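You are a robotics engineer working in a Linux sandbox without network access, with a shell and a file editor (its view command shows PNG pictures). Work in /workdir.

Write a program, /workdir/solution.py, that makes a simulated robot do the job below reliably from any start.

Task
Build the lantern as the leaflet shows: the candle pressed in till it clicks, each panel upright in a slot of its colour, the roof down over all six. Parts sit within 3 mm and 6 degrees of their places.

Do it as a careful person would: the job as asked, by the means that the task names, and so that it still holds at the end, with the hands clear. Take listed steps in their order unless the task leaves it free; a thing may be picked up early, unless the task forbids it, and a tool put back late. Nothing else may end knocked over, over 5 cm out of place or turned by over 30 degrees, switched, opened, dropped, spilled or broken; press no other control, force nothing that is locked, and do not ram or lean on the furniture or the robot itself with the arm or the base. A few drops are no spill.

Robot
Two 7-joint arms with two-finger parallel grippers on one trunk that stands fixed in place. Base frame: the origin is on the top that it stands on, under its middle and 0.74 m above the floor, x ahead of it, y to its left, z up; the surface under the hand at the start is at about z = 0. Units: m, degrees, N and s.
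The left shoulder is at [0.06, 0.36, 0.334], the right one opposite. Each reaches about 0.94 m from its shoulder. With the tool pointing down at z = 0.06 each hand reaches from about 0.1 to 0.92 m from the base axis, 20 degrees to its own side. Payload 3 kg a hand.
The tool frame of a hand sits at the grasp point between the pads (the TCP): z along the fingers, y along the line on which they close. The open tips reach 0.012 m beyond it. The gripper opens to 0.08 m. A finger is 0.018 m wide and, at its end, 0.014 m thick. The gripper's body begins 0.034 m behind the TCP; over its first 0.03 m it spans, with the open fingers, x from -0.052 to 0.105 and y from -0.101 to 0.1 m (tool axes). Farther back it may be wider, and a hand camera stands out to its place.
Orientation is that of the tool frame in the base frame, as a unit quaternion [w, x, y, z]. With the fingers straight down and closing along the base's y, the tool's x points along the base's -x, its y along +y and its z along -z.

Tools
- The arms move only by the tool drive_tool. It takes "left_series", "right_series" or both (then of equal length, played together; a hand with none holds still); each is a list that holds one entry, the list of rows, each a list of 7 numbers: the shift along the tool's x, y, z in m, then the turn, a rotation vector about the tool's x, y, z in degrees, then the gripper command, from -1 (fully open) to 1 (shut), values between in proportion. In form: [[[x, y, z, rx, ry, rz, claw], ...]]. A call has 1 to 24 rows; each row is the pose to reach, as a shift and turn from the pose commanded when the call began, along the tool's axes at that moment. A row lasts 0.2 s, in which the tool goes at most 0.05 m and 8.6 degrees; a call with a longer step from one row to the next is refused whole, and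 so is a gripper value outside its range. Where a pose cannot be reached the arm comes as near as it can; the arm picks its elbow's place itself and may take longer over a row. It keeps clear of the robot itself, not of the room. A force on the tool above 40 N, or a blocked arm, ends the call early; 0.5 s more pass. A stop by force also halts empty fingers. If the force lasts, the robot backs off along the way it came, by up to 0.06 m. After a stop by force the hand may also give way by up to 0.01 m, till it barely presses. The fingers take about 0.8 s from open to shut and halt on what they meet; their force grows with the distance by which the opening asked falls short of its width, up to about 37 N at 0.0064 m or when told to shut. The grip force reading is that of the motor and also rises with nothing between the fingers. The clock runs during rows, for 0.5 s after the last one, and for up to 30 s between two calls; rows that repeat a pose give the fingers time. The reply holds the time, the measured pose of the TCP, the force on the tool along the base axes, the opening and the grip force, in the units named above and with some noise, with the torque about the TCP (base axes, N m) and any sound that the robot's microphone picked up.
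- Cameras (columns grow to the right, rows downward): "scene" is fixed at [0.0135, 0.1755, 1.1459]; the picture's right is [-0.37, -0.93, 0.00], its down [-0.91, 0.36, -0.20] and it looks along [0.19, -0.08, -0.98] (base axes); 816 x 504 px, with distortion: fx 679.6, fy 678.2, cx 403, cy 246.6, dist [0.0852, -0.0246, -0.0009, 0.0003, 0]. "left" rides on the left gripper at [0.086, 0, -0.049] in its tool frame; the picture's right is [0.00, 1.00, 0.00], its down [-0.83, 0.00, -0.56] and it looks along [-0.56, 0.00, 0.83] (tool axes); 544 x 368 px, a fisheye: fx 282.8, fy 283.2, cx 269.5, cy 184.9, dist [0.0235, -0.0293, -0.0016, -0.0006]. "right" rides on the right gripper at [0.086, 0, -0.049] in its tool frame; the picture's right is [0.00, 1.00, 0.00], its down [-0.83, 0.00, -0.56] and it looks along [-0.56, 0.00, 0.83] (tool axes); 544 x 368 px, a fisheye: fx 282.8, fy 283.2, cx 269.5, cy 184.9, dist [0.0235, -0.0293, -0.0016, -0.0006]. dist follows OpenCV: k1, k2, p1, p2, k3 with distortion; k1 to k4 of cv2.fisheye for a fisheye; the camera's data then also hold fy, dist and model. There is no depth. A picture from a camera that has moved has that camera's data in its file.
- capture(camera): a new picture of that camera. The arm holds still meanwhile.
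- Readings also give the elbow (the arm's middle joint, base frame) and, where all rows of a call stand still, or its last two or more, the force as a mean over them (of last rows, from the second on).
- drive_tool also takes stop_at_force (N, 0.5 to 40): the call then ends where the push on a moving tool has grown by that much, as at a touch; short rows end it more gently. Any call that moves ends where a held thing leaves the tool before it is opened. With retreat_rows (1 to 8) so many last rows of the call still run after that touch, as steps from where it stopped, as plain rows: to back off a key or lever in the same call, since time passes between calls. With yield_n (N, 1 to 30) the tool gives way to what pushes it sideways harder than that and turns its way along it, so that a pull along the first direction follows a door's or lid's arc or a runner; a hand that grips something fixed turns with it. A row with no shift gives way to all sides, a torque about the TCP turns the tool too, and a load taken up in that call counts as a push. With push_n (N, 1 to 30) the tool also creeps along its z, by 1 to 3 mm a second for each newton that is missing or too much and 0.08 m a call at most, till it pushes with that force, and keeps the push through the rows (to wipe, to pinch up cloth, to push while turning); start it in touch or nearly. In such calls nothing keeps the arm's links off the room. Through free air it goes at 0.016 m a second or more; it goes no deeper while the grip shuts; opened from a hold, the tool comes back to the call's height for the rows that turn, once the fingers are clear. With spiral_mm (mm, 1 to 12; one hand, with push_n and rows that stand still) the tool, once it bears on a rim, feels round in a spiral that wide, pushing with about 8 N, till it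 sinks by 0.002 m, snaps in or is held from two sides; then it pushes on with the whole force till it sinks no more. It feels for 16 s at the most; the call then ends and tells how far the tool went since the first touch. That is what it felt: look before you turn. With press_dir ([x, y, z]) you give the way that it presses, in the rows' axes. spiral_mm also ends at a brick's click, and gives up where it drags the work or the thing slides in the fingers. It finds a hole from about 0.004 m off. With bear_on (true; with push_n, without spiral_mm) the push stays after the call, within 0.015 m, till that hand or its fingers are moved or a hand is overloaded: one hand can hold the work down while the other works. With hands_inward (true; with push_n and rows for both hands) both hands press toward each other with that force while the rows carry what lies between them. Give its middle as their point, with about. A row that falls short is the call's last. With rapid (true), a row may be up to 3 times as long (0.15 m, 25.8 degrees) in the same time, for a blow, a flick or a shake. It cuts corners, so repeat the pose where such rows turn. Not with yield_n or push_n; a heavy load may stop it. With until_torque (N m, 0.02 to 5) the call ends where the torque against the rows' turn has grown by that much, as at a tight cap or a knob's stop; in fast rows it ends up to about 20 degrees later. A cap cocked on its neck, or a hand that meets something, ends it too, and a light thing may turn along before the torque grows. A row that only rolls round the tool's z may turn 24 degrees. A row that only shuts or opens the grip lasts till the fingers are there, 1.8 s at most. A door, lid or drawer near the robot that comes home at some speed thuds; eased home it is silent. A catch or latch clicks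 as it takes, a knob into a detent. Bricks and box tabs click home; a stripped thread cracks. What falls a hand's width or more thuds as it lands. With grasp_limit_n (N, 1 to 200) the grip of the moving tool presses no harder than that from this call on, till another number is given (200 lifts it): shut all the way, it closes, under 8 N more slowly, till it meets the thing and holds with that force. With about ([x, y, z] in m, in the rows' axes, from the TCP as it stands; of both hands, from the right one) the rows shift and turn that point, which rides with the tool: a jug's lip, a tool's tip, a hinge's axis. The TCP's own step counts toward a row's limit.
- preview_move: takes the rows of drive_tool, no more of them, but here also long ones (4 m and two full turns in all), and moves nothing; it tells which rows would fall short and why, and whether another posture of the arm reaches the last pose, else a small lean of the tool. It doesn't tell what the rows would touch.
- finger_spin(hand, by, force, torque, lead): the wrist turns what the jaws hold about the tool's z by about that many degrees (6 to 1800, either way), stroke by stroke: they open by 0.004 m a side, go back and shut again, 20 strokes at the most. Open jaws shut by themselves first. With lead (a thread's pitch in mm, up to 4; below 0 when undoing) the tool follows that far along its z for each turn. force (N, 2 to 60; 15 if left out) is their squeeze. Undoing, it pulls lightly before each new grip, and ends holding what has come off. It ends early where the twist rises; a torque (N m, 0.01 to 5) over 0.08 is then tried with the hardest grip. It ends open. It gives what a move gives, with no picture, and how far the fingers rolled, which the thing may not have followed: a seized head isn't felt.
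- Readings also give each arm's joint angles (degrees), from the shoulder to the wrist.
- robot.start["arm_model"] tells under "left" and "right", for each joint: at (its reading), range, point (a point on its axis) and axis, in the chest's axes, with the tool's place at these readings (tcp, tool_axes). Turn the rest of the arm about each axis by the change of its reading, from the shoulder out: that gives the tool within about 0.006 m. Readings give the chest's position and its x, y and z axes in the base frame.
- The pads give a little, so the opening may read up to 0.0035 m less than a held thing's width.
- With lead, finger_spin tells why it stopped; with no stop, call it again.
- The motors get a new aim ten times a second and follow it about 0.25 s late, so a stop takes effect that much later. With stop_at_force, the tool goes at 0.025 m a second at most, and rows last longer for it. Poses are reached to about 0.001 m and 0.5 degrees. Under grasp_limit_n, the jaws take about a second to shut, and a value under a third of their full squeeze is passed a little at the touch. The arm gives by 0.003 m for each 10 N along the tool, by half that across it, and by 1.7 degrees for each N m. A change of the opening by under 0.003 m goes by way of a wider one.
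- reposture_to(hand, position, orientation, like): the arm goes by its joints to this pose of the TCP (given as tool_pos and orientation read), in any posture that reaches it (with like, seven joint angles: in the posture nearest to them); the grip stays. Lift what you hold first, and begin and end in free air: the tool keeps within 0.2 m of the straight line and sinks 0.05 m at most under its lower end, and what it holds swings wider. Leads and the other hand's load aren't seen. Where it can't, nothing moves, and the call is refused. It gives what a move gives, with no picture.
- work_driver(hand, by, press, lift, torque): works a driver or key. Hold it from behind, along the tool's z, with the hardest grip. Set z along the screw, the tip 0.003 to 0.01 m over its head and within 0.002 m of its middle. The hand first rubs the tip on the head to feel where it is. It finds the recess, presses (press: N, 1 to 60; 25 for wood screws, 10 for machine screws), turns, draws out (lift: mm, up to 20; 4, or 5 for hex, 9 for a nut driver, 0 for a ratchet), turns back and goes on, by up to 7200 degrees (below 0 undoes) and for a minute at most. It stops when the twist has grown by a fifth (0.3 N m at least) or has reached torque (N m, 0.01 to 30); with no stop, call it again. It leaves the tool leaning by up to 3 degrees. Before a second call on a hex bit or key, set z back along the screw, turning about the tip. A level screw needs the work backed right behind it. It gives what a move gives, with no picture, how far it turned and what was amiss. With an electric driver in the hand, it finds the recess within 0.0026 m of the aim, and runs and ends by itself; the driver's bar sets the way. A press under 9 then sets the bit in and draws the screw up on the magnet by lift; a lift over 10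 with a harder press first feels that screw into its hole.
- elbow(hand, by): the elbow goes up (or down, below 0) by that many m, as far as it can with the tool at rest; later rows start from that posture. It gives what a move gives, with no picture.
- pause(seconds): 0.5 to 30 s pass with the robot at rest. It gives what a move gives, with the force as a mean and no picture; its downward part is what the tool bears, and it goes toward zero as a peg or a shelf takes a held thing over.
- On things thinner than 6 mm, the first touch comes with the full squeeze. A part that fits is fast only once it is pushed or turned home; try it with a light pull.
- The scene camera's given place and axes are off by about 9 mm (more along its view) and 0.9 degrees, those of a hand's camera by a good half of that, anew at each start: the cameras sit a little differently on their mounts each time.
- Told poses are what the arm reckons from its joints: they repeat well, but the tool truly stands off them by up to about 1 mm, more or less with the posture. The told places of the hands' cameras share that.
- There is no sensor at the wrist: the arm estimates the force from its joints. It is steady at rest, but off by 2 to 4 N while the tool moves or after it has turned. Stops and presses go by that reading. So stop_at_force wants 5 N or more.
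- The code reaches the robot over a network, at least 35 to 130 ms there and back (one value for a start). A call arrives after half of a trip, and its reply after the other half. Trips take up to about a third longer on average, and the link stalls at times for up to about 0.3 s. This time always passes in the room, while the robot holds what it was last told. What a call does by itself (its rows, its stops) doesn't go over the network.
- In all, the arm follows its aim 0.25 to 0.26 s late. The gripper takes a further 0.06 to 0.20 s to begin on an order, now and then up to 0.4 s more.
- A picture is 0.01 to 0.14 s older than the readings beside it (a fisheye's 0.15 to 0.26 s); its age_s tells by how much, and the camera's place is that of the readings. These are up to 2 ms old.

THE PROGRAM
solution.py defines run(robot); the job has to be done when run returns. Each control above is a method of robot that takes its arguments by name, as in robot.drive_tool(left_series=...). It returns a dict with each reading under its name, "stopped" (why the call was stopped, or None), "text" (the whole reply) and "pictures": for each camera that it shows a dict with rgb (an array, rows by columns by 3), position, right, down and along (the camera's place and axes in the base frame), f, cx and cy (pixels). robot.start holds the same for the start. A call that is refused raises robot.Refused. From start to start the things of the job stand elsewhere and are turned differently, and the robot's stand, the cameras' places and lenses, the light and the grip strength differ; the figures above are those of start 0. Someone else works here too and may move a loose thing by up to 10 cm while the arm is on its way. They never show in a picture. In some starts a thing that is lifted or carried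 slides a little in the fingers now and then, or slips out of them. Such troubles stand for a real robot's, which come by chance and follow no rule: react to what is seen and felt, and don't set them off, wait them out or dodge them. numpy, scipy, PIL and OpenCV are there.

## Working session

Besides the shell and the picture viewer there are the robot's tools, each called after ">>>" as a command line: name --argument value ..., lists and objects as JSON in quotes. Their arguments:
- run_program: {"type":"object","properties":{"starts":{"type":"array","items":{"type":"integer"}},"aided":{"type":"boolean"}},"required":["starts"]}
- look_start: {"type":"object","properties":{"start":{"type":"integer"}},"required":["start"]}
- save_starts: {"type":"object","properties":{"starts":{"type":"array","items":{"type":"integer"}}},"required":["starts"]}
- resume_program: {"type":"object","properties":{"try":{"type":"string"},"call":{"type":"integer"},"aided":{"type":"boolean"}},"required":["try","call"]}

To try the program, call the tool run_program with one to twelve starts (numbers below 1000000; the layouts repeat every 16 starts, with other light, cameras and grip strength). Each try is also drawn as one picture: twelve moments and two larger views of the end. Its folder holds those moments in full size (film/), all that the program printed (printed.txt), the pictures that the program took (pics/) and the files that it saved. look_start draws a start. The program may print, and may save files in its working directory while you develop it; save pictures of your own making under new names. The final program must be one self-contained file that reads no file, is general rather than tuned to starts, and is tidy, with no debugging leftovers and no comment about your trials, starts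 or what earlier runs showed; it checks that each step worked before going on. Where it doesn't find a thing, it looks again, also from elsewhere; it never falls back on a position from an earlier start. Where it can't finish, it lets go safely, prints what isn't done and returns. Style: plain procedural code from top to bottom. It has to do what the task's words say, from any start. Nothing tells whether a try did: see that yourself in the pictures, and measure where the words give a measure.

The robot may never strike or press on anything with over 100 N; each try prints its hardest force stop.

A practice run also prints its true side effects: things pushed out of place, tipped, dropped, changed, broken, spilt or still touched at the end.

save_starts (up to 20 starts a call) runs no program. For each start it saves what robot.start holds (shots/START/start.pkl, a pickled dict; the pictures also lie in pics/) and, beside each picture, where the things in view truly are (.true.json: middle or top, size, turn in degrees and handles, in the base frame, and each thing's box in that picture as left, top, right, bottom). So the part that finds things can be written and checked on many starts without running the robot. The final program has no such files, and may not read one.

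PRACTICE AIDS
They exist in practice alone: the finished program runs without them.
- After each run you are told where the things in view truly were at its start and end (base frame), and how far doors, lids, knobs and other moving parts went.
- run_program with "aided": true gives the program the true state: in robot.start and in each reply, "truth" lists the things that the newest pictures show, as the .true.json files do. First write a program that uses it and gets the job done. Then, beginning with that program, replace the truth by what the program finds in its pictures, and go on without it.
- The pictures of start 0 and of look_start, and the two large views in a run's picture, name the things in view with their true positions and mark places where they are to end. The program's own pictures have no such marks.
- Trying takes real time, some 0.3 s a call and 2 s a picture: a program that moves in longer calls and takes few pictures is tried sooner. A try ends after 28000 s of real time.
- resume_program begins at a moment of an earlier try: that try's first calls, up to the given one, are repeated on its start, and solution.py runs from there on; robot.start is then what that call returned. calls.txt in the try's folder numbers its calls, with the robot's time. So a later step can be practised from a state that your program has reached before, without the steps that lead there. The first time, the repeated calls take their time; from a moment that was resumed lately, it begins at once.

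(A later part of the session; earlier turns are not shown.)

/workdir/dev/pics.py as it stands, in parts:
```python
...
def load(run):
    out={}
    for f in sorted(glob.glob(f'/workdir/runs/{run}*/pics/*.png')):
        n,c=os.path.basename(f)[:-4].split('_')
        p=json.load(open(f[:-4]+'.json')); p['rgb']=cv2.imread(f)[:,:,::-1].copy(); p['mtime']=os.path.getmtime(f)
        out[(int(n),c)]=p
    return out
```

```bash
cd /workdir; cat truth16.txt; cat dev/dbg.py dev/pics.py dev/mont.py; cat dev/xlib.py
```

```text
--- 0
   battery candle [0.157, -0.108, 0.02] [0.038, 0.038, 0.039] -159.0 
   candle carton [0.64, 0.485, 0.035] [0.16, 0.12, 0.07] -84.0 
   green panel [0.25, 0.287, 0.064] [0.054, 0.004, 0.115] -88.0 
   green panel [0.374, 0.426, 0.064] [0.054, 0.004, 0.115] -89.0 
   lantern base [0.354, 0.045, 0.012] [0.152, 0.132, 0.023] -178.0 
   lantern roof [0.337, -0.39, 0.034] [0.159, 0.138, 0.068] 140.0 
   leaflet [0.603, 0.053, 0.133] [0.42, 0.193, 0.265] -87.0 
   orange panel [0.247, 0.373, 0.064] [0.054, 0.004, 0.115] -88.0 
   orange panel [0.378, 0.254, 0.064] [0.054, 0.004, 0.115] -89.0 
   panel holder [0.25, 0.287, 0.012] [0.25, 0.056, 0.023] -88.0 
   panel holder [0.376, 0.34, 0.012] [0.25, 0.056, 0.023] -89.0 
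   pink panel [0.252, 0.201, 0.064] [0.054, 0.004, 0.115] -88.0 
   pink panel [0.376, 0.34, 0.064] [0.054, 0.004, 0.115] -89.0 
--- 1
   battery candle [0.298, -0.474, 0.02] [0.038, 0.038, 0.039] -98.0 
   candle carton [0.59, 0.335, 0.035] [0.16, 0.12, 0.07] -84.0 
   green panel [0.139, 0.089, 0.064] [0.054, 0.004, 0.115] -90.0 
   green panel [0.291, 0.244, 0.064] [0.054, 0.004, 0.115] -85.0 
   lantern base [0.27, -0.077, 0.012] [0.152, 0.132, 0.023] 100.0 
   lantern kit carton [0.58, -0.595, 0.075] [0.24, 0.16, 0.15] -94.0 
   lantern roof [0.231, -0.32, 0.034] [0.159, 0.138, 0.068] -148.0 
   leaflet [0.558, -0.16, 0.133] [0.42, 0.193, 0.265] -91.0 
   orange panel [0.138, 0.175, 0.064] [0.054, 0.004, 0.115] -90.0 
   orange panel [0.306, 0.073, 0.064] [0.054, 0.004, 0.115] -85.0 
   panel holder [0.299, 0.158, 0.012] [0.25, 0.056, 0.023] -85.0 
   pink panel [0.14, 0.003, 0.064] [0.054, 0.004, 0.115] -90.0 
   pink panel [0.299, 0.158, 0.064] [0.054, 0.004, 0.115] -85.0 
--- 2
   battery candle [0.395, 0.01, 0.02] [0.038, 0.038, 0.039] -23.0 
   candle carton [0.64, 0.485, 0.035] [0.16, 0.12, 0.07] -84.0 
   green panel [0.282, 0.252, 0.064] [0.054, 0.004, 0.115] -93.0 
   green panel [0.388, 0.345, 0.064] [0.054, 0.004, 0.115] -90.0 
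   lantern base [0.247, -0.003, 0.012] [0.152, 0.132, 0.023] -104.0 
   lantern roof [0.179, -0.23, 0.034] [0.159, 0.138, 0.068] -178.0 
   leaflet [0.555, 0.096, 0.133] [0.42, 0.193, 0.265] -87.0 
   orange panel [0.286, 0.338, 0.064] [0.054, 0.004, 0.115] -93.0 
   orange panel [0.389, 0.173, 0.064] [0.054, 0.004, 0.115] -90.0 
   panel holder [0.282, 0.252, 0.012] [0.25, 0.056, 0.023] -93.0 
   panel holder [0.388, 0.259, 0.012] [0.25, 0.056, 0.023] -90.0 
   pink panel [0.277, 0.166, 0.064] [0.054, 0.004, 0.115] -93.0 
   pink panel [0.388, 0.259, 0.064] [0.054, 0.004, 0.115] -90.0 
--- 3
   battery candle [0.442, -0.395, 0.02] [0.038, 0.038, 0.039] -163.0 
   candle carton [0.64, 0.335, 0.035] [0.16, 0.12, 0.07] -84.0 
   green panel [0.213, 0.085, 0.064] [0.054, 0.004, 0.115] -95.0 
   green panel [0.428, 0.209, 0.064] [0.054, 0.004, 0.115] -116.0 
   lantern base [0.343, -0.218, 0.012] [0.152, 0.132, 0.023] -19.0 
   lantern kit carton [0.63, -0.595, 0.075] [0.24, 0.16, 0.15] -94.0 
   lantern roof [0.256, -0.431, 0.034] [0.159, 0.138, 0.068] 99.0 
   leaflet [0.596, -0.15, 0.133] [0.42, 0.193, 0.265] -86.0 
   orange panel [0.22, 0.171, 0.064] [0.054, 0.004, 0.115] -95.0 
   orange panel [0.352, 0.054, 0.064] [0.054, 0.004, 0.115] -116.0 
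   panel holder [0.39, 0.132, 0.012] [0.25, 0.056, 0.023] -116.0 
   pink panel [0.205, -0.001, 0.064] [0.054, 0.004, 0.115] -95.0 
   pink panel [0.39, 0.132, 0.064] [0.054, 0.004, 0.115] -116.0 
--- 4
   battery candle [0.417, -0.058, 0.02] [0.038, 0.038, 0.039] -47.0 
   candle carton [0.64, 0.485, 0.035] [0.16, 0.12, 0.07] -84.0 
   green panel [0.267, 0.298, 0.064] [0.054, 0.004, 0.115] -114.0 
   green panel [0.399, 0.311, 0.064] [0.054, 0.004, 0.115] -79.0 
   lantern base [0.186, 0.055, 0.012] [0.152, 0.132, 0.023] -81.0 
   lantern roof [0.312, -0.322, 0.034] [0.159, 0.138, 0.068] -147.0 
   leaflet [0.59, -0.001, 0.133] [0.42, 0.193, 0.265] -89.0 
   orange panel [0.303, 0.377, 0.064] [0.054, 0.004, 0.115] -114.0 
   orange panel [0.432, 0.143, 0.064] [0.054, 0.004, 0.115] -79.0 
   panel holder [0.267, 0.298, 0.012] [0.25, 0.056, 0.023] -114.0 
   panel holder [0.416, 0.227, 0.012] [0.25, 0.056, 0.023] -79.0 
   pink panel [0.232, 0.22, 0.064] [0.054, 0.004, 0.115] -114.0 
   pink panel [0.416, 0.227, 0.064] [0.054, 0.004, 0.115] -79.0 
--- 5
   battery candle [0.083, -0.162, 0.02] [0.038, 0.038, 0.039] 39.0 
   candle carton [0.59, 0.335, 0.035] [0.16, 0.12, 0.07] -84.0 
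   green panel [0.14, 0.137, 0.064] [0.054, 0.004, 0.115] -111.0 
   green panel [0.39, 0.179, 0.064] [0.054, 0.004, 0.115] -105.0 
   lantern base [0.295, -0.192, 0.012] [0.152, 0.132, 0.023] -87.0 
   lantern kit carton [0.58, -0.595, 0.075] [0.24, 0.16, 0.15] -94.0 
   lantern roof [0.29, -0.43, 0.034] [0.159, 0.138, 0.068] -180.0 
   leaflet [0.556, -0.207, 0.133] [0.42, 0.193, 0.265] -87.0 
   orange panel [0.171, 0.217, 0.064] [0.054, 0.004, 0.115] -111.0 
   orange panel [0.347, 0.012, 0.064] [0.054, 0.004, 0.115] -105.0 
   panel holder [0.368, 0.095, 0.012] [0.25, 0.056, 0.023] -105.0 
   pink panel [0.109, 0.057, 0.064] [0.054, 0.004, 0.115] -111.0 
   pink panel [0.368, 0.095, 0.064] [0.054, 0.004, 0.115] -105.0 
--- 6
   battery candle [0.163, -0.175, 0.02] [0.038, 0.038, 0.039] -88.0 
   candle carton [0.64, 0.335, 0.035] [0.16, 0.12, 0.07] -84.0 
   green panel [0.257, 0.117, 0.064] [0.054, 0.004, 0.115] -65.0 
   green panel [0.384, 0.197, 0.064] [0.054, 0.004, 0.115] -90.0 
   lantern base [0.335, -0.149, 0.012] [0.152, 0.132, 0.023] -130.0 
   lantern kit carton [0.63, -0.595, 0.075] [0.24, 0.16, 0.15] -94.0 
   lantern roof [0.404, -0.539, 0.034] [0.159, 0.138, 0.068] 47.0 
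   leaflet [0.598, -0.039, 0.133] [0.42, 0.193, 0.265] -93.0 
   orange panel [0.22, 0.195, 0.064] [0.054, 0.004, 0.115] -65.0 
   orange panel [0.383, 0.025, 0.064] [0.054, 0.004, 0.115] -90.0 
   panel holder [0.257, 0.117, 0.012] [0.25, 0.056, 0.023] -65.0 
   panel holder [0.383, 0.111, 0.012] [0.25, 0.056, 0.023] -90.0 
   pink panel [0.294, 0.039, 0.064] [0.054, 0.004, 0.115] -65.0 
   pink panel [0.383, 0.111, 0.064] [0.054, 0.004, 0.115] -90.0 
--- 7
   battery candle [0.244, -0.388, 0.02] [0.038, 0.038, 0.039] -137.0 
   candle carton [0.64, 0.285, 0.035] [0.16, 0.12, 0.07] -84.0 
   green panel [0.192, 0.107, 0.064] [0.054, 0.004, 0.115] -104.0 
   green panel [0.368, 0.214, 0.064] [0.054, 0.004, 0.115] -89.0 
   lantern base [0.267, -0.176, 0.012] [0.152, 0.132, 0.023] 46.0 
   lantern kit carton [0.63, -0.645, 0.075] [0.24, 0.16, 0.15] -94.0 
   lantern roof [0.416, -0.585, 0.034] [0.159, 0.138, 0.068] 84.0 
   leaflet [0.594, -0.156, 0.133] [0.42, 0.193, 0.265] -91.0 
   orange panel [0.213, 0.19, 0.064] [0.054, 0.004, 0.115] -104.0 
   orange panel [0.37, 0.042, 0.064] [0.054, 0.004, 0.115] -89.0 
   panel holder [0.369, 0.128, 0.012] [0.25, 0.056, 0.023] -89.0 
   pink panel [0.171, 0.023, 0.064] [0.054, 0.004, 0.115] -104.0 
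   pink panel [0.369, 0.128, 0.064] [0.054, 0.004, 0.115] -89.0 
--- 8
   battery candle [0.355, -0.167, 0.02] [0.038, 0.038, 0.039] -122.0 
   candle carton [0.59, 0.335, 0.035] [0.16, 0.12, 0.07] -84.0 
   green panel [0.235, 0.124, 0.064] [0.054, 0.004, 0.115] -80.0 
   green panel [0.348, 0.255, 0.064] [0.054, 0.004, 0.115] -83.0 
   lantern base [0.181, -0.156, 0.012] [0.152, 0.132, 0.023] -98.0 
   lantern roof [0.242, -0.463, 0.034] [0.159, 0.138, 0.068] 56.0 
   leaflet [0.537, -0.054, 0.133] [0.42, 0.193, 0.265] -97.0 
   orange panel [0.221, 0.209, 0.064] [0.054, 0.004, 0.115] -80.0 
   orange panel [0.368, 0.084, 0.064] [0.054, 0.004, 0.115] -83.0 
   panel holder [0.235, 0.124, 0.012] [0.25, 0.056, 0.023] -80.0 
   panel holder [0.358, 0.17, 0.012] [0.25, 0.056, 0.023] -83.0 
   pink panel [0.25, 0.039, 0.064] [0.054, 0.004, 0.115] -80.0 
   pink panel [0.358, 0.17, 0.064] [0.054, 0.004, 0.115] -83.0 
--- 9
   battery candle [0.329, -0.05, 0.02] [0.038, 0.038, 0.039] 10.0 
   candle carton [0.64, 0.435, 0.035] [0.16, 0.12, 0.07] -84.0 
   green panel [0.174, 0.112, 0.064] [0.054, 0.004, 0.115] -88.0 
   green panel [0.352, 0.261, 0.064] [0.054, 0.004, 0.115] -72.0 
   lantern base [0.175, -0.173, 0.012] [0.152, 0.132, 0.023] 157.0 
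   lantern kit carton [0.63, -0.495, 0.075] [0.24, 0.16, 0.15] -94.0 
   lantern roof [0.351, -0.458, 0.034] [0.159, 0.138, 0.068] -77.0 
   leaflet [0.571, -0.136, 0.133] [0.42, 0.193, 0.265] -87.0 
   orange panel [0.171, 0.198, 0.064] [0.054, 0.004, 0.115] -88.0 
   orange panel [0.404, 0.097, 0.064] [0.054, 0.004, 0.115] -72.0 
   panel holder [0.174, 0.112, 0.012] [0.25, 0.056, 0.023] -88.0 
   panel holder [0.378, 0.179, 0.012] [0.25, 0.056, 0.023] -72.0 
   pink panel [0.177, 0.026, 0.064] [0.054, 0.004, 0.115] -88.0 
   pink panel [0.378, 0.179, 0.064] [0.054, 0.004, 0.115] -72.0 
--- 10
   battery candle [0.416, -0.458, 0.02] [0.038, 0.038, 0.039] -111.0 
   candle carton [0.64, 0.435, 0.035] [0.16, 0.12, 0.07] -84.0 
   green panel [0.272, 0.284, 0.064] [0.054, 0.004, 0.115] -73.0 
   green panel [0.383, 0.346, 0.064] [0.054, 0.004, 0.115] -90.0 
   lantern base [0.274, -0.122, 0.012] [0.152, 0.132, 0.023] -128.0 
   lantern kit carton [0.63, -0.495, 0.075] [0.24, 0.16, 0.15] -94.0 
   lantern roof [0.221, -0.428, 0.034] [0.159, 0.138, 0.068] 57.0 
   leaflet [0.546, 0.005, 0.133] [0.42, 0.193, 0.265] -90.0 
   orange panel [0.247, 0.366, 0.064] [0.054, 0.004, 0.115] -73.0 
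   orange panel [0.383, 0.174, 0.064] [0.054, 0.004, 0.115] -90.0 
   panel holder [0.272, 0.284, 0.012] [0.25, 0.056, 0.023] -73.0 
   panel holder [0.383, 0.26, 0.012] [0.25, 0.056, 0.023] -90.0 
   pink panel [0.296, 0.201, 0.064] [0.054, 0.004, 0.115] -73.0 
   pink panel [0.383, 0.26, 0.064] [0.054, 0.004, 0.115] -90.0 
--- 11
   battery candle [0.127, -0.077, 0.02] [0.038, 0.038, 0.039] -146.0 
   candle carton [0.64, 0.385, 0.035] [0.16, 0.12, 0.07] -84.0 
   green panel [0.283, 0.161, 0.064] [0.054, 0.004, 0.115] -107.0 
   green panel [0.4, 0.293, 0.064] [0.054, 0.004, 0.115] -92.0 
   lantern base [0.35, -0.149, 0.012] [0.152, 0.132, 0.023] 59.0 
   lantern kit carton [0.63, -0.545, 0.075] [0.24, 0.16, 0.15] -94.0 
   lantern roof [0.245, -0.355, 0.034] [0.159, 0.138, 0.068] -175.0 
   leaflet [0.578, -0.078, 0.133] [0.42, 0.193, 0.265] -94.0 
   orange panel [0.308, 0.243, 0.064] [0.054, 0.004, 0.115] -107.0 
   orange panel [0.393, 0.121, 0.064] [0.054, 0.004, 0.115] -92.0 
   panel holder [0.396, 0.207, 0.012] [0.25, 0.056, 0.023] -92.0 
   pink panel [0.257, 0.079, 0.064] [0.054, 0.004, 0.115] -107.0 
   pink panel [0.396, 0.207, 0.064] [0.054, 0.004, 0.115] -92.0 
--- 12
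   battery candle [0.376, -0.333, 0.02] [0.038, 0.038, 0.039] -84.0 
   candle carton [0.64, 0.335, 0.035] [0.16, 0.12, 0.07] -84.0 
   green panel [0.182, 0.063, 0.064] [0.054, 0.004, 0.115] -70.0 
   green panel [0.402, 0.206, 0.064] [0.054, 0.004, 0.115] -99.0 
   lantern base [0.279, -0.161, 0.012] [0.152, 0.132, 0.023] 167.0 
   lantern kit carton [0.63, -0.595, 0.075] [0.24, 0.16, 0.15] -94.0 
   lantern roof [0.254, -0.474, 0.034] [0.159, 0.138, 0.068] 166.0 
   leaflet [0.598, -0.211, 0.133] [0.42, 0.193, 0.265] -87.0 
   orange panel [0.153, 0.144, 0.064] [0.054, 0.004, 0.115] -70.0 
   orange panel [0.374, 0.036, 0.064] [0.054, 0.004, 0.115] -99.0 
   panel holder [0.388, 0.121, 0.012] [0.25, 0.056, 0.023] -99.0 
   pink panel [0.21, -0.018, 0.064] [0.054, 0.004, 0.115] -70.0 
   pink panel [0.388, 0.121, 0.064] [0.054, 0.004, 0.115] -99.0 
--- 13
   battery candle [0.172, -0.025, 0.02] [0.038, 0.038, 0.039] 55.0 
   candle carton [0.64, 0.335, 0.035] [0.16, 0.12, 0.07] -84.0 
   green panel [0.271, 0.143, 0.064] [0.054, 0.004, 0.115] -89.0 
   green panel [0.39, 0.157, 0.064] [0.054, 0.004, 0.115] -77.0 
   lantern base [0.349, -0.195, 0.012] [0.152, 0.132, 0.023] 97.0 
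   lantern roof [0.217, -0.394, 0.034] [0.159, 0.138, 0.068] -93.0 
   leaflet [0.604, -0.217, 0.133] [0.42, 0.193, 0.265] -91.0 
   orange panel [0.27, 0.229, 0.064] [0.054, 0.004, 0.115] -89.0 
   orange panel [0.428, -0.011, 0.064] [0.054, 0.004, 0.115] -77.0 
   panel holder [0.271, 0.143, 0.012] [0.25, 0.056, 0.023] -89.0 
   panel holder [0.409, 0.073, 0.012] [0.25, 0.056, 0.023] -77.0 
   pink panel [0.272, 0.057, 0.064] [0.054, 0.004, 0.115] -89.0 
   pink panel [0.409, 0.073, 0.064] [0.054, 0.004, 0.115] -77.0 
--- 14
   battery candle [0.206, -0.256, 0.02] [0.038, 0.038, 0.039] 173.0 
   candle carton [0.64, 0.335, 0.035] [0.16, 0.12, 0.07] -84.0 
   green panel [0.227, 0.159, 0.064] [0.054, 0.004, 0.115] -79.0 
   green panel [0.418, 0.155, 0.064] [0.054, 0.004, 0.115] -79.0 
   lantern base [0.221, -0.119, 0.012] [0.152, 0.132, 0.023] -53.0 
   lantern kit carton [0.63, -0.595, 0.075] [0.24, 0.16, 0.15] -94.0 
   lantern roof [0.359, -0.457, 0.034] [0.159, 0.138, 0.068] -137.0 
   leaflet [0.599, -0.165, 0.133] [0.42, 0.193, 0.265] -90.0 
   orange panel [0.211, 0.243, 0.064] [0.054, 0.004, 0.115] -79.0 
   orange panel [0.45, -0.014, 0.064] [0.054, 0.004, 0.115] -79.0 
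   panel holder [0.227, 0.159, 0.012] [0.25, 0.056, 0.023] -79.0 
   panel holder [0.434, 0.071, 0.012] [0.25, 0.056, 0.023] -79.0 
   pink panel [0.243, 0.074, 0.064] [0.054, 0.004, 0.115] -79.0 
   pink panel [0.434, 0.071, 0.064] [0.054, 0.004, 0.115] -79.0 
--- 15
   battery candle [0.132, -0.223, 0.02] [0.038, 0.038, 0.039] 129.0 
   candle carton [0.59, 0.285, 0.035] [0.16, 0.12, 0.07] -84.0 
   green panel [0.137, 0.01, 0.064] [0.054, 0.004, 0.115] -77.0 
   green panel [0.268, 0.185, 0.064] [0.054, 0.004, 0.115] -71.0 
   lantern base [0.29, -0.243, 0.012] [0.152, 0.132, 0.023] -166.0 
   lantern kit carton [0.58, -0.645, 0.075] [0.24, 0.16, 0.15] -94.0 
   lantern roof [0.221, -0.515, 0.034] [0.159, 0.138, 0.068] 33.0 
   leaflet [0.554, -0.218, 0.133] [0.42, 0.193, 0.265] -89.0 
   orange panel [0.117, 0.094, 0.064] [0.054, 0.004, 0.115] -77.0 
   orange panel [0.324, 0.023, 0.064] [0.054, 0.004, 0.115] -71.0 
   panel holder [0.296, 0.104, 0.012] [0.25, 0.056, 0.023] -71.0 
   pink panel [0.157, -0.073, 0.064] [0.054, 0.004, 0.115] -77.0 
   pink panel [0.296, 0.104, 0.064] [0.054, 0.004, 0.115] -71.0 
from vis import *
import pickle
from mont import mont
def draw(view, shape, T, others=(), zoom=3, crop=True, reach=2, size=None):
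    pts, uv, n, col = outline(view, shape, T, others)
    im = np.clip(view['image'][:, :, ::-1], 0, 255).astype(np.uint8)
    if len(uv) == 0: return im
    sh, found = find_edges(view, uv, n, col, reach)
    x0, y0, x1, y1 = 0, 0, im.shape[1], im.shape[0]
    if crop:
        x0, y0 = np.maximum(uv.min(0) - 15, 0).astype(int); x1, y1 = (uv.max(0) + 15).astype(int)
    if size: zoom = min(size / (x1 - x0), size / (y1 - y0))
    im = cv2.resize(im[y0:y1, x0:x1], None, fx=zoom, fy=zoom, interpolation=cv2.INTER_CUBIC)
    for p, s, f in zip(uv, sh, found):
        q = ((p - [x0, y0] + 0.5) * zoom - 0.5) * 16
        cv2.circle(im, (int(q[0]), int(q[1])), 22, (255, 255, 0) if f and abs(s) < 1 else (0, 0, 255), -1, cv2.LINE_AA, 4)
    return im
def resid(view, shape, T, others=()):
    pts, uv, n, col = outline(view, shape, T, others)
    sh, found = find_edges(view, uv, n, col, 2)
    return pts, sh, found, col
def ortho(view, T, z, half, res):
    g = np.arange(-half, half, res); X, Y = np.meshgrid(g, -g)
    return np.clip(sample(view['image'], project(view, apply(T, np.stack([X, Y, 0 * X + z], -1))))[:, :, ::-1], 0, 255).astype(np.uint8)
import json,cv2,glob,os,numpy as np
def load(run):
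    out={}
    for f in sorted(glob.glob(f'/workdir/runs/{run}*/pics/*.png')):
        n,c=os.path.basename(f)[:-4].split('_')
        p=json.load(open(f[:-4]+'.json')); p['rgb']=cv2.imread(f)[:,:,::-1].copy(); p['mtime']=os.path.getmtime(f)
        out[(int(n),c)]=p
    return out
import pickle,numpy as np,cv2,sys
def mont(ims,labels,cols,out='/workdir/view/a.png'):
    ims=[np.ascontiguousarray(m) for m in ims]
    H=max(m.shape[0] for m in ims); W=max(m.shape[1] for m in ims)
    ims=[np.pad(m,((0,H-m.shape[0]),(0,W-m.shape[1]),(0,0))) for m in ims]
    for l,m in zip(labels,ims): cv2.putText(m,str(l),(8,24),0,.7,(0,0,255),2)
    while len(ims)%cols: ims.append(np.zeros_like(ims[0]))
    cv2.imwrite(out,np.vstack([np.hstack(ims[k:k+cols]) for k in range(0,len(ims),cols)]))
if __name__=='__main__':
    L=pickle.load(open(sys.argv[1],'rb')); idx=[int(a) for a in sys.argv[3:]]
    mont([L[i]['pic']['rgb'][:,:,::-1] for i in idx],idx,int(sys.argv[2]))
import os, pickle, time
import numpy as np
from scipy.spatial.transform import Rotation as Rot

ST = {}
LOG = []

def rot_of(q):
    return Rot.from_quat([q[1], q[2], q[3], q[0]]).as_matrix()

def note(r):
    for h in ('left', 'right'):
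        if h + '_tool_pos' in r:
            ST[h] = (np.array(r[h + '_tool_pos']), rot_of(r[h + '_orientation']))
            ST[h + 'q'] = np.radians(r[h + '_joint angles'])
    if 'clock' in r: ST['last'] = r
    return r

def down(yaw, tilt=0.0, roll=0.0):
    return Rot.from_euler('z', yaw, degrees=True).as_matrix() @ np.diag([-1., 1, -1]) @ Rot.from_euler('yx', [tilt, roll], degrees=True).as_matrix()

GR = {'left': -1.0, 'right': -1.0}

def rows_to(h, p, R, step=0.04, dstep=8.0, grip=None):
    p0, R0 = ST[h]
    d = R0.T @ (np.array(p) - p0)
    rv = np.degrees(Rot.from_matrix(R0.T @ R).as_rotvec())
    n = max(1, int(np.ceil(max(np.linalg.norm(d) / step, np.linalg.norm(rv) / dstep))))
    g = GR[h] if grip is None else grip
    return [list(map(float, np.r_[d * k / n, rv * k / n, g])) for k in range(1, n + 1)]

def move(robot, h, p, R, step=0.04, grip=None, hold=0, **kw):
    if grip is not None:
        GR[h] = grip
    while True:
        rows = rows_to(h, p, R, step)
        rows += [rows[-1]] * hold
        r = note(robot.drive_tool(**{h + '_series': [rows[:24]]}, **kw))
        if len(rows) <= 24 or r['stopped']:
            break
    e = np.linalg.norm(ST[h][0] - p)
    print('move', h, ST[h][0], 'err %.1fmm' % (e * 1e3), 'F', r[h + '_ft_force'], 'T', r[h + '_torque'], 'open', r[h + '_opening'], r[h + '_gripper_force'], r['stopped'], 't', r['clock'], odd(r))
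    return r

def snap(robot, cam, tag=''):
    r = note(robot.capture(camera=cam))
    LOG.append(dict(tag=tag, cam=cam, pic=r['pictures'][cam], reply={k: v for k, v in r.items() if k != 'pictures'}, st={k: v for k, v in ST.items() if k != 'last'}))
    return r

CAMP = np.array([0.086, 0, -0.049]); CAMA = np.array([-0.562, 0, 0.827])

def look_at(robot, h, target, dist, yaw, tilt=0.0, roll=0.0, tag=''):
    R = down(yaw, tilt, roll)
    p = np.array(target) - R @ (CAMP + CAMA * dist)
    move(robot, h, p, R, hold=2)
    return snap(robot, h, tag)

def save(name='log.pkl'):
    pickle.dump(LOG, open(name, 'wb'))

def truth(r, name):
    t = r['truth']
    if isinstance(t, dict): t = t.get('things', t)
    return [x for x in t if x['name'] == name]

def odd(r):
    return [l for l in r['text'].split('\n') if not l.startswith(('left_', 'right_', 'chest', 'clock', 'left joints allow', 'right joints allow'))]

def quat(R):
    x, y, z, w = Rot.from_matrix(R).as_quat()
    return [w, x, y, z]
```

```bash
cd /workdir; cat dev/e4.py; cat dev/g3.py | head -120; cat dev/g4.py | head -80; python -c "
import pickle
s=pickle.load(open('shots/0/start.pkl','rb'))
for k,v in s.items():
    if k=='pictures':
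        for c,p in v.items(): print(c,{a:b for a,b in p.items() if a!='rgb'})
    else: print(k,v)
"
```

```text
MOUNT['left'] = np.array([0.00155899, 0.00485552, 0.00032423, -0.00188475, -0.00573286, -0.00296243])
MOUNT['right'] = np.array([2.22186606e-03, 8.50310642e-04, 8.77022624e-03, -3.92736321e-03, 6.96085189e-05, 5.25188923e-03])
BASE = [wall(k, [(.0658, .006), (.0658, .023), (.0558, .023), (.0542, .02), (.0542, .006)], ('green', 'pink', 'orange')[k % 3]) for k in range(6)] + [solid(hexagon(0.0502, 0.006) + hexagon(0.0502, 0.02) + hexagon(0.0486, .023))]
CANDLE = [solid(ring(.019, 0, 32) + ring(.019, .019, 32), 'white', 0.005), solid(ring(0.002, .019, 12) + ring(.005, .025, 12) + [[0, 0, 0.039]])]
ROOF = [solid(hexagon(.069, .0105) + hexagon(.012, .039), 'yellow'), solid(ring(.011, .036, 24) + ring(.011, .058, 24) + [[0, 0, 0.068]], 'red', 0.004)]
PANEL = {c: [box([-.027, -.0018, 0], [.027, .0018, .115], c)] for c in ('green', 'pink', 'orange')}
def see(robot, h, tag):
    return make_view(h, snap(robot, h, tag)['pictures'][h])
def tpose(r, name, near=None):
    t = truth(r, name)
    t = min(t, key=lambda x: np.linalg.norm(np.array(x['centre'][:2]) - near[:2])) if near is not None else t[0]
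    return frame([*t['centre'][:2], t['foot_top_z'][0]]) @ turn('z', t['yaw'])
def show(name, res):
    print(name, (res[0][:3, 3] * 1e3).round(1), round(yaw_of(res[0]), 2), round(res[1], 2), (res[2] * 1e3).round(2)); return res[0]
def tr(r, name):
    print('  truth', [(t['centre'], t['yaw'], t['tilt']) for t in truth(r, name)])
def wrapto(a, ref, per): return (a - ref + per / 2) % per - per / 2 + ref

def run(robot):
    s = note(robot.start); load_arms(s)
    B = tpose(s, 'lantern base'); C = tpose(s, 'battery candle')
    move(robot, 'right', ST['right'][0] + [-0.03, 0, 0.12], down(0))
    move(robot, 'right', [0.42, -0.3, 0.36], down(0, 0))
    move(robot, 'left', [0.35, 0.1, 0.3], down(-90, 0))
    h = 'left'
    move(robot, h, [*C[:2, 3], 0.09], down(-90), hold=2)
    C = show('candle', fit([see(robot, h, 'candle')], CANDLE, C))
    move(robot, h, [*C[:2, 3], 0.05], down(-90), hold=2, grip=-0.4)
    C = show('candle', fit([see(robot, h, 'candle')], CANDLE, C))
    move(robot, h, [*C[:2, 3], 0.02], down(-90), step=0.01)
    move(robot, h, [*C[:2, 3], 0.02], down(-90)); see(robot, h, 'pregrip')
    move(robot, h, [*C[:2, 3], 0.02], down(-90), grip=1, hold=3); see(robot, h, 'grip')
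    move(robot, h, [*C[:2, 3], 0.1], down(-90), hold=2); see(robot, h, 'held')
    move(robot, h, [*B[:2, 3], 0.1], down(-90), hold=2)
    B = show('base', fit([see(robot, h, 'base')], BASE, B))
    move(robot, h, [*B[:2, 3], 0.045], down(-90), hold=2)
    B = show('base', fit([see(robot, h, 'base')], BASE, B))
    for z in (0.036, 0.034, 0.032, 0.03, 0.028, 0.026, 0.024, 0.022, 0.020):
        r = move(robot, h, [*B[:2, 3], z], down(-90), step=0.002, hold=2, stop_at_force=30)
        if r['stopped'] or -r[h + '_ft_force'][2] > 25 or r[h + '_ft_force'][2] > 25: break
    print(r['text']); tr(snap(robot, h, 'pressed'), 'battery candle')
    move(robot, h, ST[h][0], down(-90), grip=-0.25, hold=3)
    move(robot, h, [*B[:2, 3], 0.1], down(-90), hold=2); r = snap(robot, h, 'done'); tr(r, 'battery candle'); tr(r, 'lantern base')
    jobs = [('left', 'green', [0.374, 0.426], 0), ('left', 'pink', [0.376, 0.34], 1), ('left', 'orange', [0.378, 0.254], 2),
            ('right', 'pink', [0.252, 0.201], 4), ('right', 'green', [0.25, 0.287], 3), ('right', 'orange', [0.247, 0.373], 5)]
    for n, (h, col, xy, k) in enumerate(jobs):
        if n == 3:
            move(robot, 'left', [0.45, 0.5, 0.35], down(0, 0))
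        P = tpose(s, col + ' panel', np.array(xy))
        y0 = wrapto(yaw_of(P), -90 if h == 'left' else 90, 180)
        move(robot, h, [*ST[h][0][:2], max(ST[h][0][2], 0.2)], ST[h][1])
        if h == 'left' and n == 0:
            move(robot, h, [0.42, 0.42, 0.2], down(y0))
        move(robot, h, [*P[:2, 3], 0.16], down(y0), hold=2, grip=0.25)
        P = show('panel', fit([see(robot, h, 'panel')], PANEL[col], P, freedom=np.array([.003, .003, 1e-4, .02, 1e-4, .03])))
        y0 = wrapto(yaw_of(P), y0, 180); g = apply(P, [0, 0, 0.107])
        move(robot, h, g, down(y0), step=0.02, hold=1); see(robot, h, 'pregrip')
        move(robot, h, g, down(y0), grip=1, hold=3); see(robot, h, 'grip')
        move(robot, h, g + [0, 0, 0.008], down(y0), step=0.004, hold=2)
        move(robot, h, g + [0, 0, 0.14], down(y0), hold=2); r = snap(robot, h, 'held'); tr(r, col + ' panel')
        def slot(B):
            S = B @ turn('z', 30 + 60 * k) @ frame([0.0522, 0, 0.006]) @ turn('z', 90)
            return S[:3, 3], wrapto(yaw_of(S), -60 if h == 'left' else 60, 180)
        p, y1 = slot(B)
        move(robot, h, p + [0, 0, 0.107 + 0.14], down(y1))
        move(robot, h, p + [0, 0, 0.107 + 0.03], down(y1), hold=2)
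        B = show('base', fit([see(robot, h, 'hover')], BASE, B)); p, y1 = slot(B)
        move(robot, h, p + [0, 0, 0.107 + 0.02], down(y1), hold=2); see(robot, h, 'hover2')
        for dz in (0.012, 0.004, -0.003):
            r = move(robot, h, p + [0, 0, 0.107 + dz], down(y1), step=0.004, hold=2, stop_at_force=8)
            if r['stopped']: break
        tr(snap(robot, h, 'in'), col + ' panel')
        move(robot, h, ST[h][0], down(y1), grip=0.6, hold=3)
        move(robot, h, ST[h][0] + [0, 0, 0.06], down(y1), hold=2); r = snap(robot, h, 'out'); tr(r, col + ' panel'); tr(r, 'lantern base')
    h = 'right'
    move(robot, h, [*ST[h][0][:2], 0.25], down(60), grip=-1)
    move(robot, h, [0.41, -0.39, 0.2], down(0), hold=2)
    move(robot, h, [0.40, -0.39, 0.11], down(0), hold=2); r = snap(robot, h, 'roof'); F = tpose(r, 'lantern roof')
    move(robot, h, [*F[:2, 3], 0.11], down(0), hold=2); v = see(robot, h, 'roof'); F = tpose(LOG[-1]['reply'], 'lantern roof')
    F = show('roof', fit([v], ROOF, F))
    move(robot, h, [*F[:2, 3], 0.053], down(0), step=0.02, hold=1, grip=-0.2); see(robot, h, 'pregrip')
    move(robot, h, [*F[:2, 3], 0.053], down(0), grip=1, hold=3); see(robot, h, 'grip')
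    move(robot, h, [*F[:2, 3], 0.25], down(0), hold=2); see(robot, h, 'held')
    y1 = wrapto(yaw_of(B) - yaw_of(F), 50, 60)
    move(robot, h, [0.36, -0.05, 0.33], down(y1, -50))
    move(robot, 'left', [0.4, 0.25, 0.3], down(-100, -50), hold=2); see(robot, 'left', 'under')
    move(robot, h, [0.36, 0.02, 0.3], down(90, -65), hold=2); see(robot, 'left', 'under')
    move(robot, h, [0.36, 0.02, 0.3], down(90, -30), hold=2); see(robot, 'left', 'under')
    move(robot, 'left', [0.4, 0.3, 0.2], down(-100, -50), hold=2)
    move(robot, h, [*B[:2, 3], 0.25], down(y1), hold=2); see(robot, h, 'hover'); see(robot, 'left', 'side')
    move(robot, h, [*B[:2, 3], 0.18], down(y1), hold=2); see(robot, h, 'hover'); see(robot, 'left', 'side')
    for z in (0.172, 0.168, 0.164, 0.16, 0.156, 0.15):
        r = move(robot, h, [*B[:2, 3], z], down(y1), step=0.002, hold=2, stop_at_force=8)
        if r['stopped']: break
    move(robot, h, ST[h][0], down(y1), grip=-0.2, hold=3)
    move(robot, h, ST[h][0] + [0, 0, 0.08], down(y1), hold=2); r = snap(robot, h, 'out'); see(robot, 'left', 'side'); tr(r, 'lantern roof')
    save()
from dbg import *
L=pickle.load(open('../runs/005_start0/log.pkl','rb'))
V=[make_view(l['cam'],l['pic']) for l in L]
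W=[make_view(l['cam'],l['pic']) for l in pickle.load(open('../runs/002_start0/log.pkl','rb'))]
M,Ts=pickle.load(open('cal005.pkl','rb')); MOUNT.update(M)
def side(v,c,half=0.05,res=0.00015,zc=0.035):
    e=eye(v)[:3,3]; d=np.array(c)-e; d[2]=0; d/=np.linalg.norm(d)
    T=frame([c[0],c[1],zc],np.array([np.cross(d,[0,0,1]),[0,0,1],-d]).T)
    im=ortho(v,T,0,half,res); n=im.shape[0]//2
    for k in range(-int(half*1e3),int(half*1e3)+1):
        x=int((k*1e-3+half)/res); l=12 if k%10==0 else (7 if k%5==0 else 3)
        cv2.line(im,(x,n-l),(x,n+l),(255,255,255),1); cv2.line(im,(n-l,x),(n+l,x),(255,255,255),1)
    print('eye',e.round(3),'dist',np.linalg.norm(e[:2]-c[:2]).round(3))
    return im
def optim(mk,p,steps,sets,freedom=FLAT,its=2):
    p=np.array(p,float)
    def cost(p):
        S=mk(*(p/1e3)); c=0;n=0
        for k,(vs,T) in enumerate(sets):
            T,sh,sd=fit(vs,S,T,freedom=freedom,reaches=(5,3,2)); sets[k]=(vs,T)
            for v in vs:
                pts,uv,nn,col=outline(v,S,T)
                if len(uv)==0: continue
                s,f=find_edges(v,uv,nn,col,4)
                c+=np.where(f,np.minimum(s*s,4),4).sum(); n+=len(s)
        return c/n
    for it in range(its):
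        for k,st in enumerate(steps):
            if not st: continue
            cs=[cost(p+np.eye(len(p))[k]*st*d) for d in (-2,-1,0,1,2)]
            co=np.polyfit([-2,-1,0,1,2],cs,2); d=np.clip(-co[1]/2/co[0],-2,2) if co[0]>0 else np.argmin(cs)-2
            p[k]+=d*st
        print(p.round(2),round(cost(p),3))
    return mk(*(p/1e3))
def candle(r,h,rf,hf): return [solid(ring(r,0,32)+ring(r,h,32),'white',0.005),solid(ring(0.002,h,12)+ring(rf,hf,12)+[[0,0,0.039]])]
sets=[(V[25:29],frame([0.156,-0.108,0]))]
C=optim(candle,[19,18,4.5,27],[.2,.7,0,0],sets,its=3); print(sets[0][1][:3,3]); TC=sets[0][1]
def roof(a,z0,z1,a2,z2,rk,zk): return [solid(hexagon(a,z0)+hexagon(a,z1)+hexagon(a2,z2),'yellow'),solid(ring(rk,z2-.003,24)+ring(rk,zk,24)+[[0,0,0.068]],'red',0.004)]
sets=[([W[0],W[1],V[0],V[1]],frame([0.337,-0.39,0])@turn('z',140)),(W[2:5],frame([0.401,-0.465,0])@turn('z',141))]
F=optim(roof,[68.8,0,3,10,40,10,60],[.3,0,1,0,1,.3,1],sets,its=4); print([s[1][:3,3] for s in sets],[yaw_of(s[1]) for s in sets])
ims=[side(V[28],TC[:3,3],0.03,0.00011,0.02),side(V[19],sets[0][1][:3,3],0.09,0.00033),side(W[4],sets[1][1][:3,3],0.04,0.00015,0.04),draw(W[1],F,sets[0][1],size=540),draw(W[2],F,sets[1][1],size=540),draw(W[4],F,sets[1][1],size=540)]
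mont(ims,range(6),3)
from dbg import *
L=pickle.load(open('../runs/005_start0/log.pkl','rb'))
V=[make_view(l['cam'],l['pic']) for l in L]
M,Ts=pickle.load(open('cal005.pkl','rb')); MOUNT.update(M)
def side(v,c,half,res,zc):
    e=eye(v)[:3,3]; d=np.array(c)-e; d[2]=0; d/=np.linalg.norm(d)
    T=frame([c[0],c[1],zc],np.array([np.cross(d,[0,0,1]),[0,0,1],-d]).T)
    im=ortho(v,T,0,half,res); n=im.shape[0]//2
    for k in range(-int(half*1e2),int(half*1e2)+1):
        x=int((k*1e-2+half)/res); l=10 if k%5==0 else 4
        cv2.line(im,(x,n-l),(x,n+l),(0,255,255),1); cv2.line(im,(n-l,x),(n+l,x),(0,255,255),1)
    print(e.round(2)); return im
leaf=[solid([[x,y,z] for y in (-.21,.21) for x,z in ((0,0),(0.003,0),(0.134,0.265),(0.137,0.265))],'white',0.01)]
T=frame([0.603,0.053,0])@turn('z',3)@frame([-0.0965,0,0])
hold=[box([-.125,-.028,0],[.125,.028,.006],'wood'),box([-.125,-.0122,.006],[.125,.0122,.023],'wood')]
TH,sh,sd=fit([V[4],V[5]],hold,frame([0.376,0.34,0])@turn('z',-89)); print(TH[:3,3],sh)
ims=[side(V[2],[0,0,0],0.15,0.0006,0.1),side(V[25],[0,0,0],0.15,0.0006,0.1),side(V[3],[0.06,0.36,0],0.25,0.001,0.2),draw(V[4],leaf,T,size=500),draw(V[29],leaf,T,size=500),draw(V[37],hold,fit([V[37]],hold,TH)[0],size=500)]
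mont(ims,range(6),3)
stopped None
text clock: 0.0
left_tool_pos: [0.4806, 0.5003, 0.3496]
left_orientation: [-0.001, 0.001, 1.0, 0.0]
left_ft_force: [0.0, 0.0, 0.0]
left_torque: [0.0, 0.0, 0.0]
left_opening: 0.08
left_gripper_force: 0.0
left_joint angles: [-18.6, -18.7, 0.1, 136.1, 0.0, 62.7, -18.5]
left_elbow: [0.0381, 0.3519, 0.6601]
right_tool_pos: [0.5211, 0.0386, 0.2435]
right_orientation: [0.0, 0.0, 1.0, 0.0]
right_ft_force: [0.0, 0.0, 0.0]
right_torque: [0.0, 0.0, 0.0]
right_opening: 0.08
right_gripper_force: 0.1
right_joint angles: [36.3, 15.8, 4.8, 111.2, -1.6, 53.0, 41.9]
right_elbow: [0.1889, -0.2571, 0.616]
chest position: [0.0, 0.0, 0.3342]
chest axes: [[1.0, 0.0004, 0.0], [-0.0004, 1.0, 0.0], [0.0, 0.0, 1.0]]
clock 0.0
left_tool_pos [0.4806, 0.5003, 0.3496]
left_orientation [-0.001, 0.001, 1.0, 0.0]
left_ft_force [0.0, 0.0, 0.0]
left_torque [0.0, 0.0, 0.0]
left_opening 0.08
left_gripper_force 0.0
left_joint angles [-18.6, -18.7, 0.1, 136.1, 0.0, 62.7, -18.5]
left_elbow [0.0381, 0.3519, 0.6601]
right_tool_pos [0.5211, 0.0386, 0.2435]
right_orientation [0.0, 0.0, 1.0, 0.0]
right_ft_force [0.0, 0.0, 0.0]
right_torque [0.0, 0.0, 0.0]
right_opening 0.08
right_gripper_force 0.1
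right_joint angles [36.3, 15.8, 4.8, 111.2, -1.6, 53.0, 41.9]
right_elbow [0.1889, -0.2571, 0.616]
chest position [0.0, 0.0, 0.3342]
chest axes [[1.0, 0.0004, 0.0], [-0.0004, 1.0, 0.0], [0.0, 0.0, 1.0]]
scene {'position': array([0.0135, 0.1755, 1.1459]), 'right': array([-0.3682, -0.9297,  0.    ]), 'down': array([-0.9102,  0.3604, -0.2041]), 'along': array([ 0.1898, -0.0752, -0.9789]), 'f': 679.6, 'cx': 403.0, 'cy': 246.6, 'fy': 678.2, 'dist': array([ 0.0852, -0.0246, -0.0009,  0.0003,  0.    ]), 'model': 'radial', 'age_s': 0.089}
right {'position': array([0.4349, 0.0389, 0.2926]), 'right': array([-9.0e-04,  1.0e+00,  1.3e-03]), 'down': array([8.271e-01, 1.000e-04, 5.620e-01]), 'along': array([ 0.562 ,  0.0016, -0.8271]), 'f': 282.8, 'cx': 269.5, 'cy': 184.9, 'fy': 283.2, 'dist': array([ 0.0235, -0.0293, -0.0016, -0.0006]), 'model': 'fisheye', 'age_s': 0.249}
left {'position': array([0.394 , 0.5002, 0.399 ]), 'right': array([6.e-04, 1.e+00, 9.e-04]), 'down': array([ 0.8276, -0.001 ,  0.5612]), 'along': array([ 5.612e-01,  4.000e-04, -8.276e-01]), 'f': 282.8, 'cx': 269.5, 'cy': 184.9, 'fy': 283.2, 'dist': array([ 0.0235, -0.0293, -0.0016, -0.0006]), 'model': 'fisheye', 'age_s': 0.245}
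arm_model {'left': {'at': [-18.55, -18.69, 0.12, 136.06, 0.04, 62.7, -18.53], 'range': [[-164.0, 164.0], [-99.0, 99.0], [-164.0, 164.0], [6.0, 174.0], [-164.0, 164.0], [-33.0, 179.0], [-209.0, 119.0]], 'point': [[0.06, 0.36, 0.0], [0.06, 0.36, 0.0], [-0.036, 0.3278, 0.2994], [0.0381, 0.3525, 0.3258], [0.3976, 0.4724, 0.2225], [0.3976, 0.4724, 0.2225], [0.481, 0.5002, 0.1154]], 'axis': [[0.0, 0.0, -1.0], [-0.3182, 0.948, 0.0], [0.3038, 0.102, -0.9473], [-0.3162, 0.9487, 0.0007], [-0.8424, -0.2811, 0.4598], [-0.3165, 0.9486, 0.0001], [0.0012, 0.0003, 1.0]], 'slides': [False, False, False, False, False, False, False], 'tcp': [0.4808, 0.5002, 0.0154], 'tool_axes': [[-1.0, 0.0014, 0.0012], [0.0014, 1.0, -0.0003], [-0.0012, -0.0003, -1.0]]}, 'right': {'at': [36.33, 15.8, 4.79, 111.24, -1.64, 53.04, 41.91], 'range': [[-164.0, 164.0], [-99.0, 99.0], [-164.0, 164.0], [6.0, 174.0], [-164.0, 164.0], [-33.0, 179.0], [-209.0, 119.0]], 'point': [[0.06, -0.36, 0.0], [0.06, -0.36, 0.0], [0.1293, -0.309, 0.3041], [0.189, -0.2566, 0.2817], [0.4557, -0.0202, 0.1166], [0.4557, -0.0202, 0.1166], [0.5211, 0.0385, 0.0096]], 'axis': [[0.0, 0.0, 1.0], [-0.5925, 0.8056, 0.0], [0.2194, 0.1614, 0.9622], [-0.6551, 0.7552, 0.0227], [0.5944, 0.5338, -0.6015], [-0.6682, 0.744, -0.0001], [-0.0002, -0.0003, -1.0]], 'slides': [False, False, False, False, False, False, False], 'tcp': [0.5211, 0.0385, -0.0904], 'tool_axes': [[-1.0, -0.0003, 0.0002], [-0.0003, 1.0, -0.0003], [-0.0002, -0.0003, -1.0]]}}
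```

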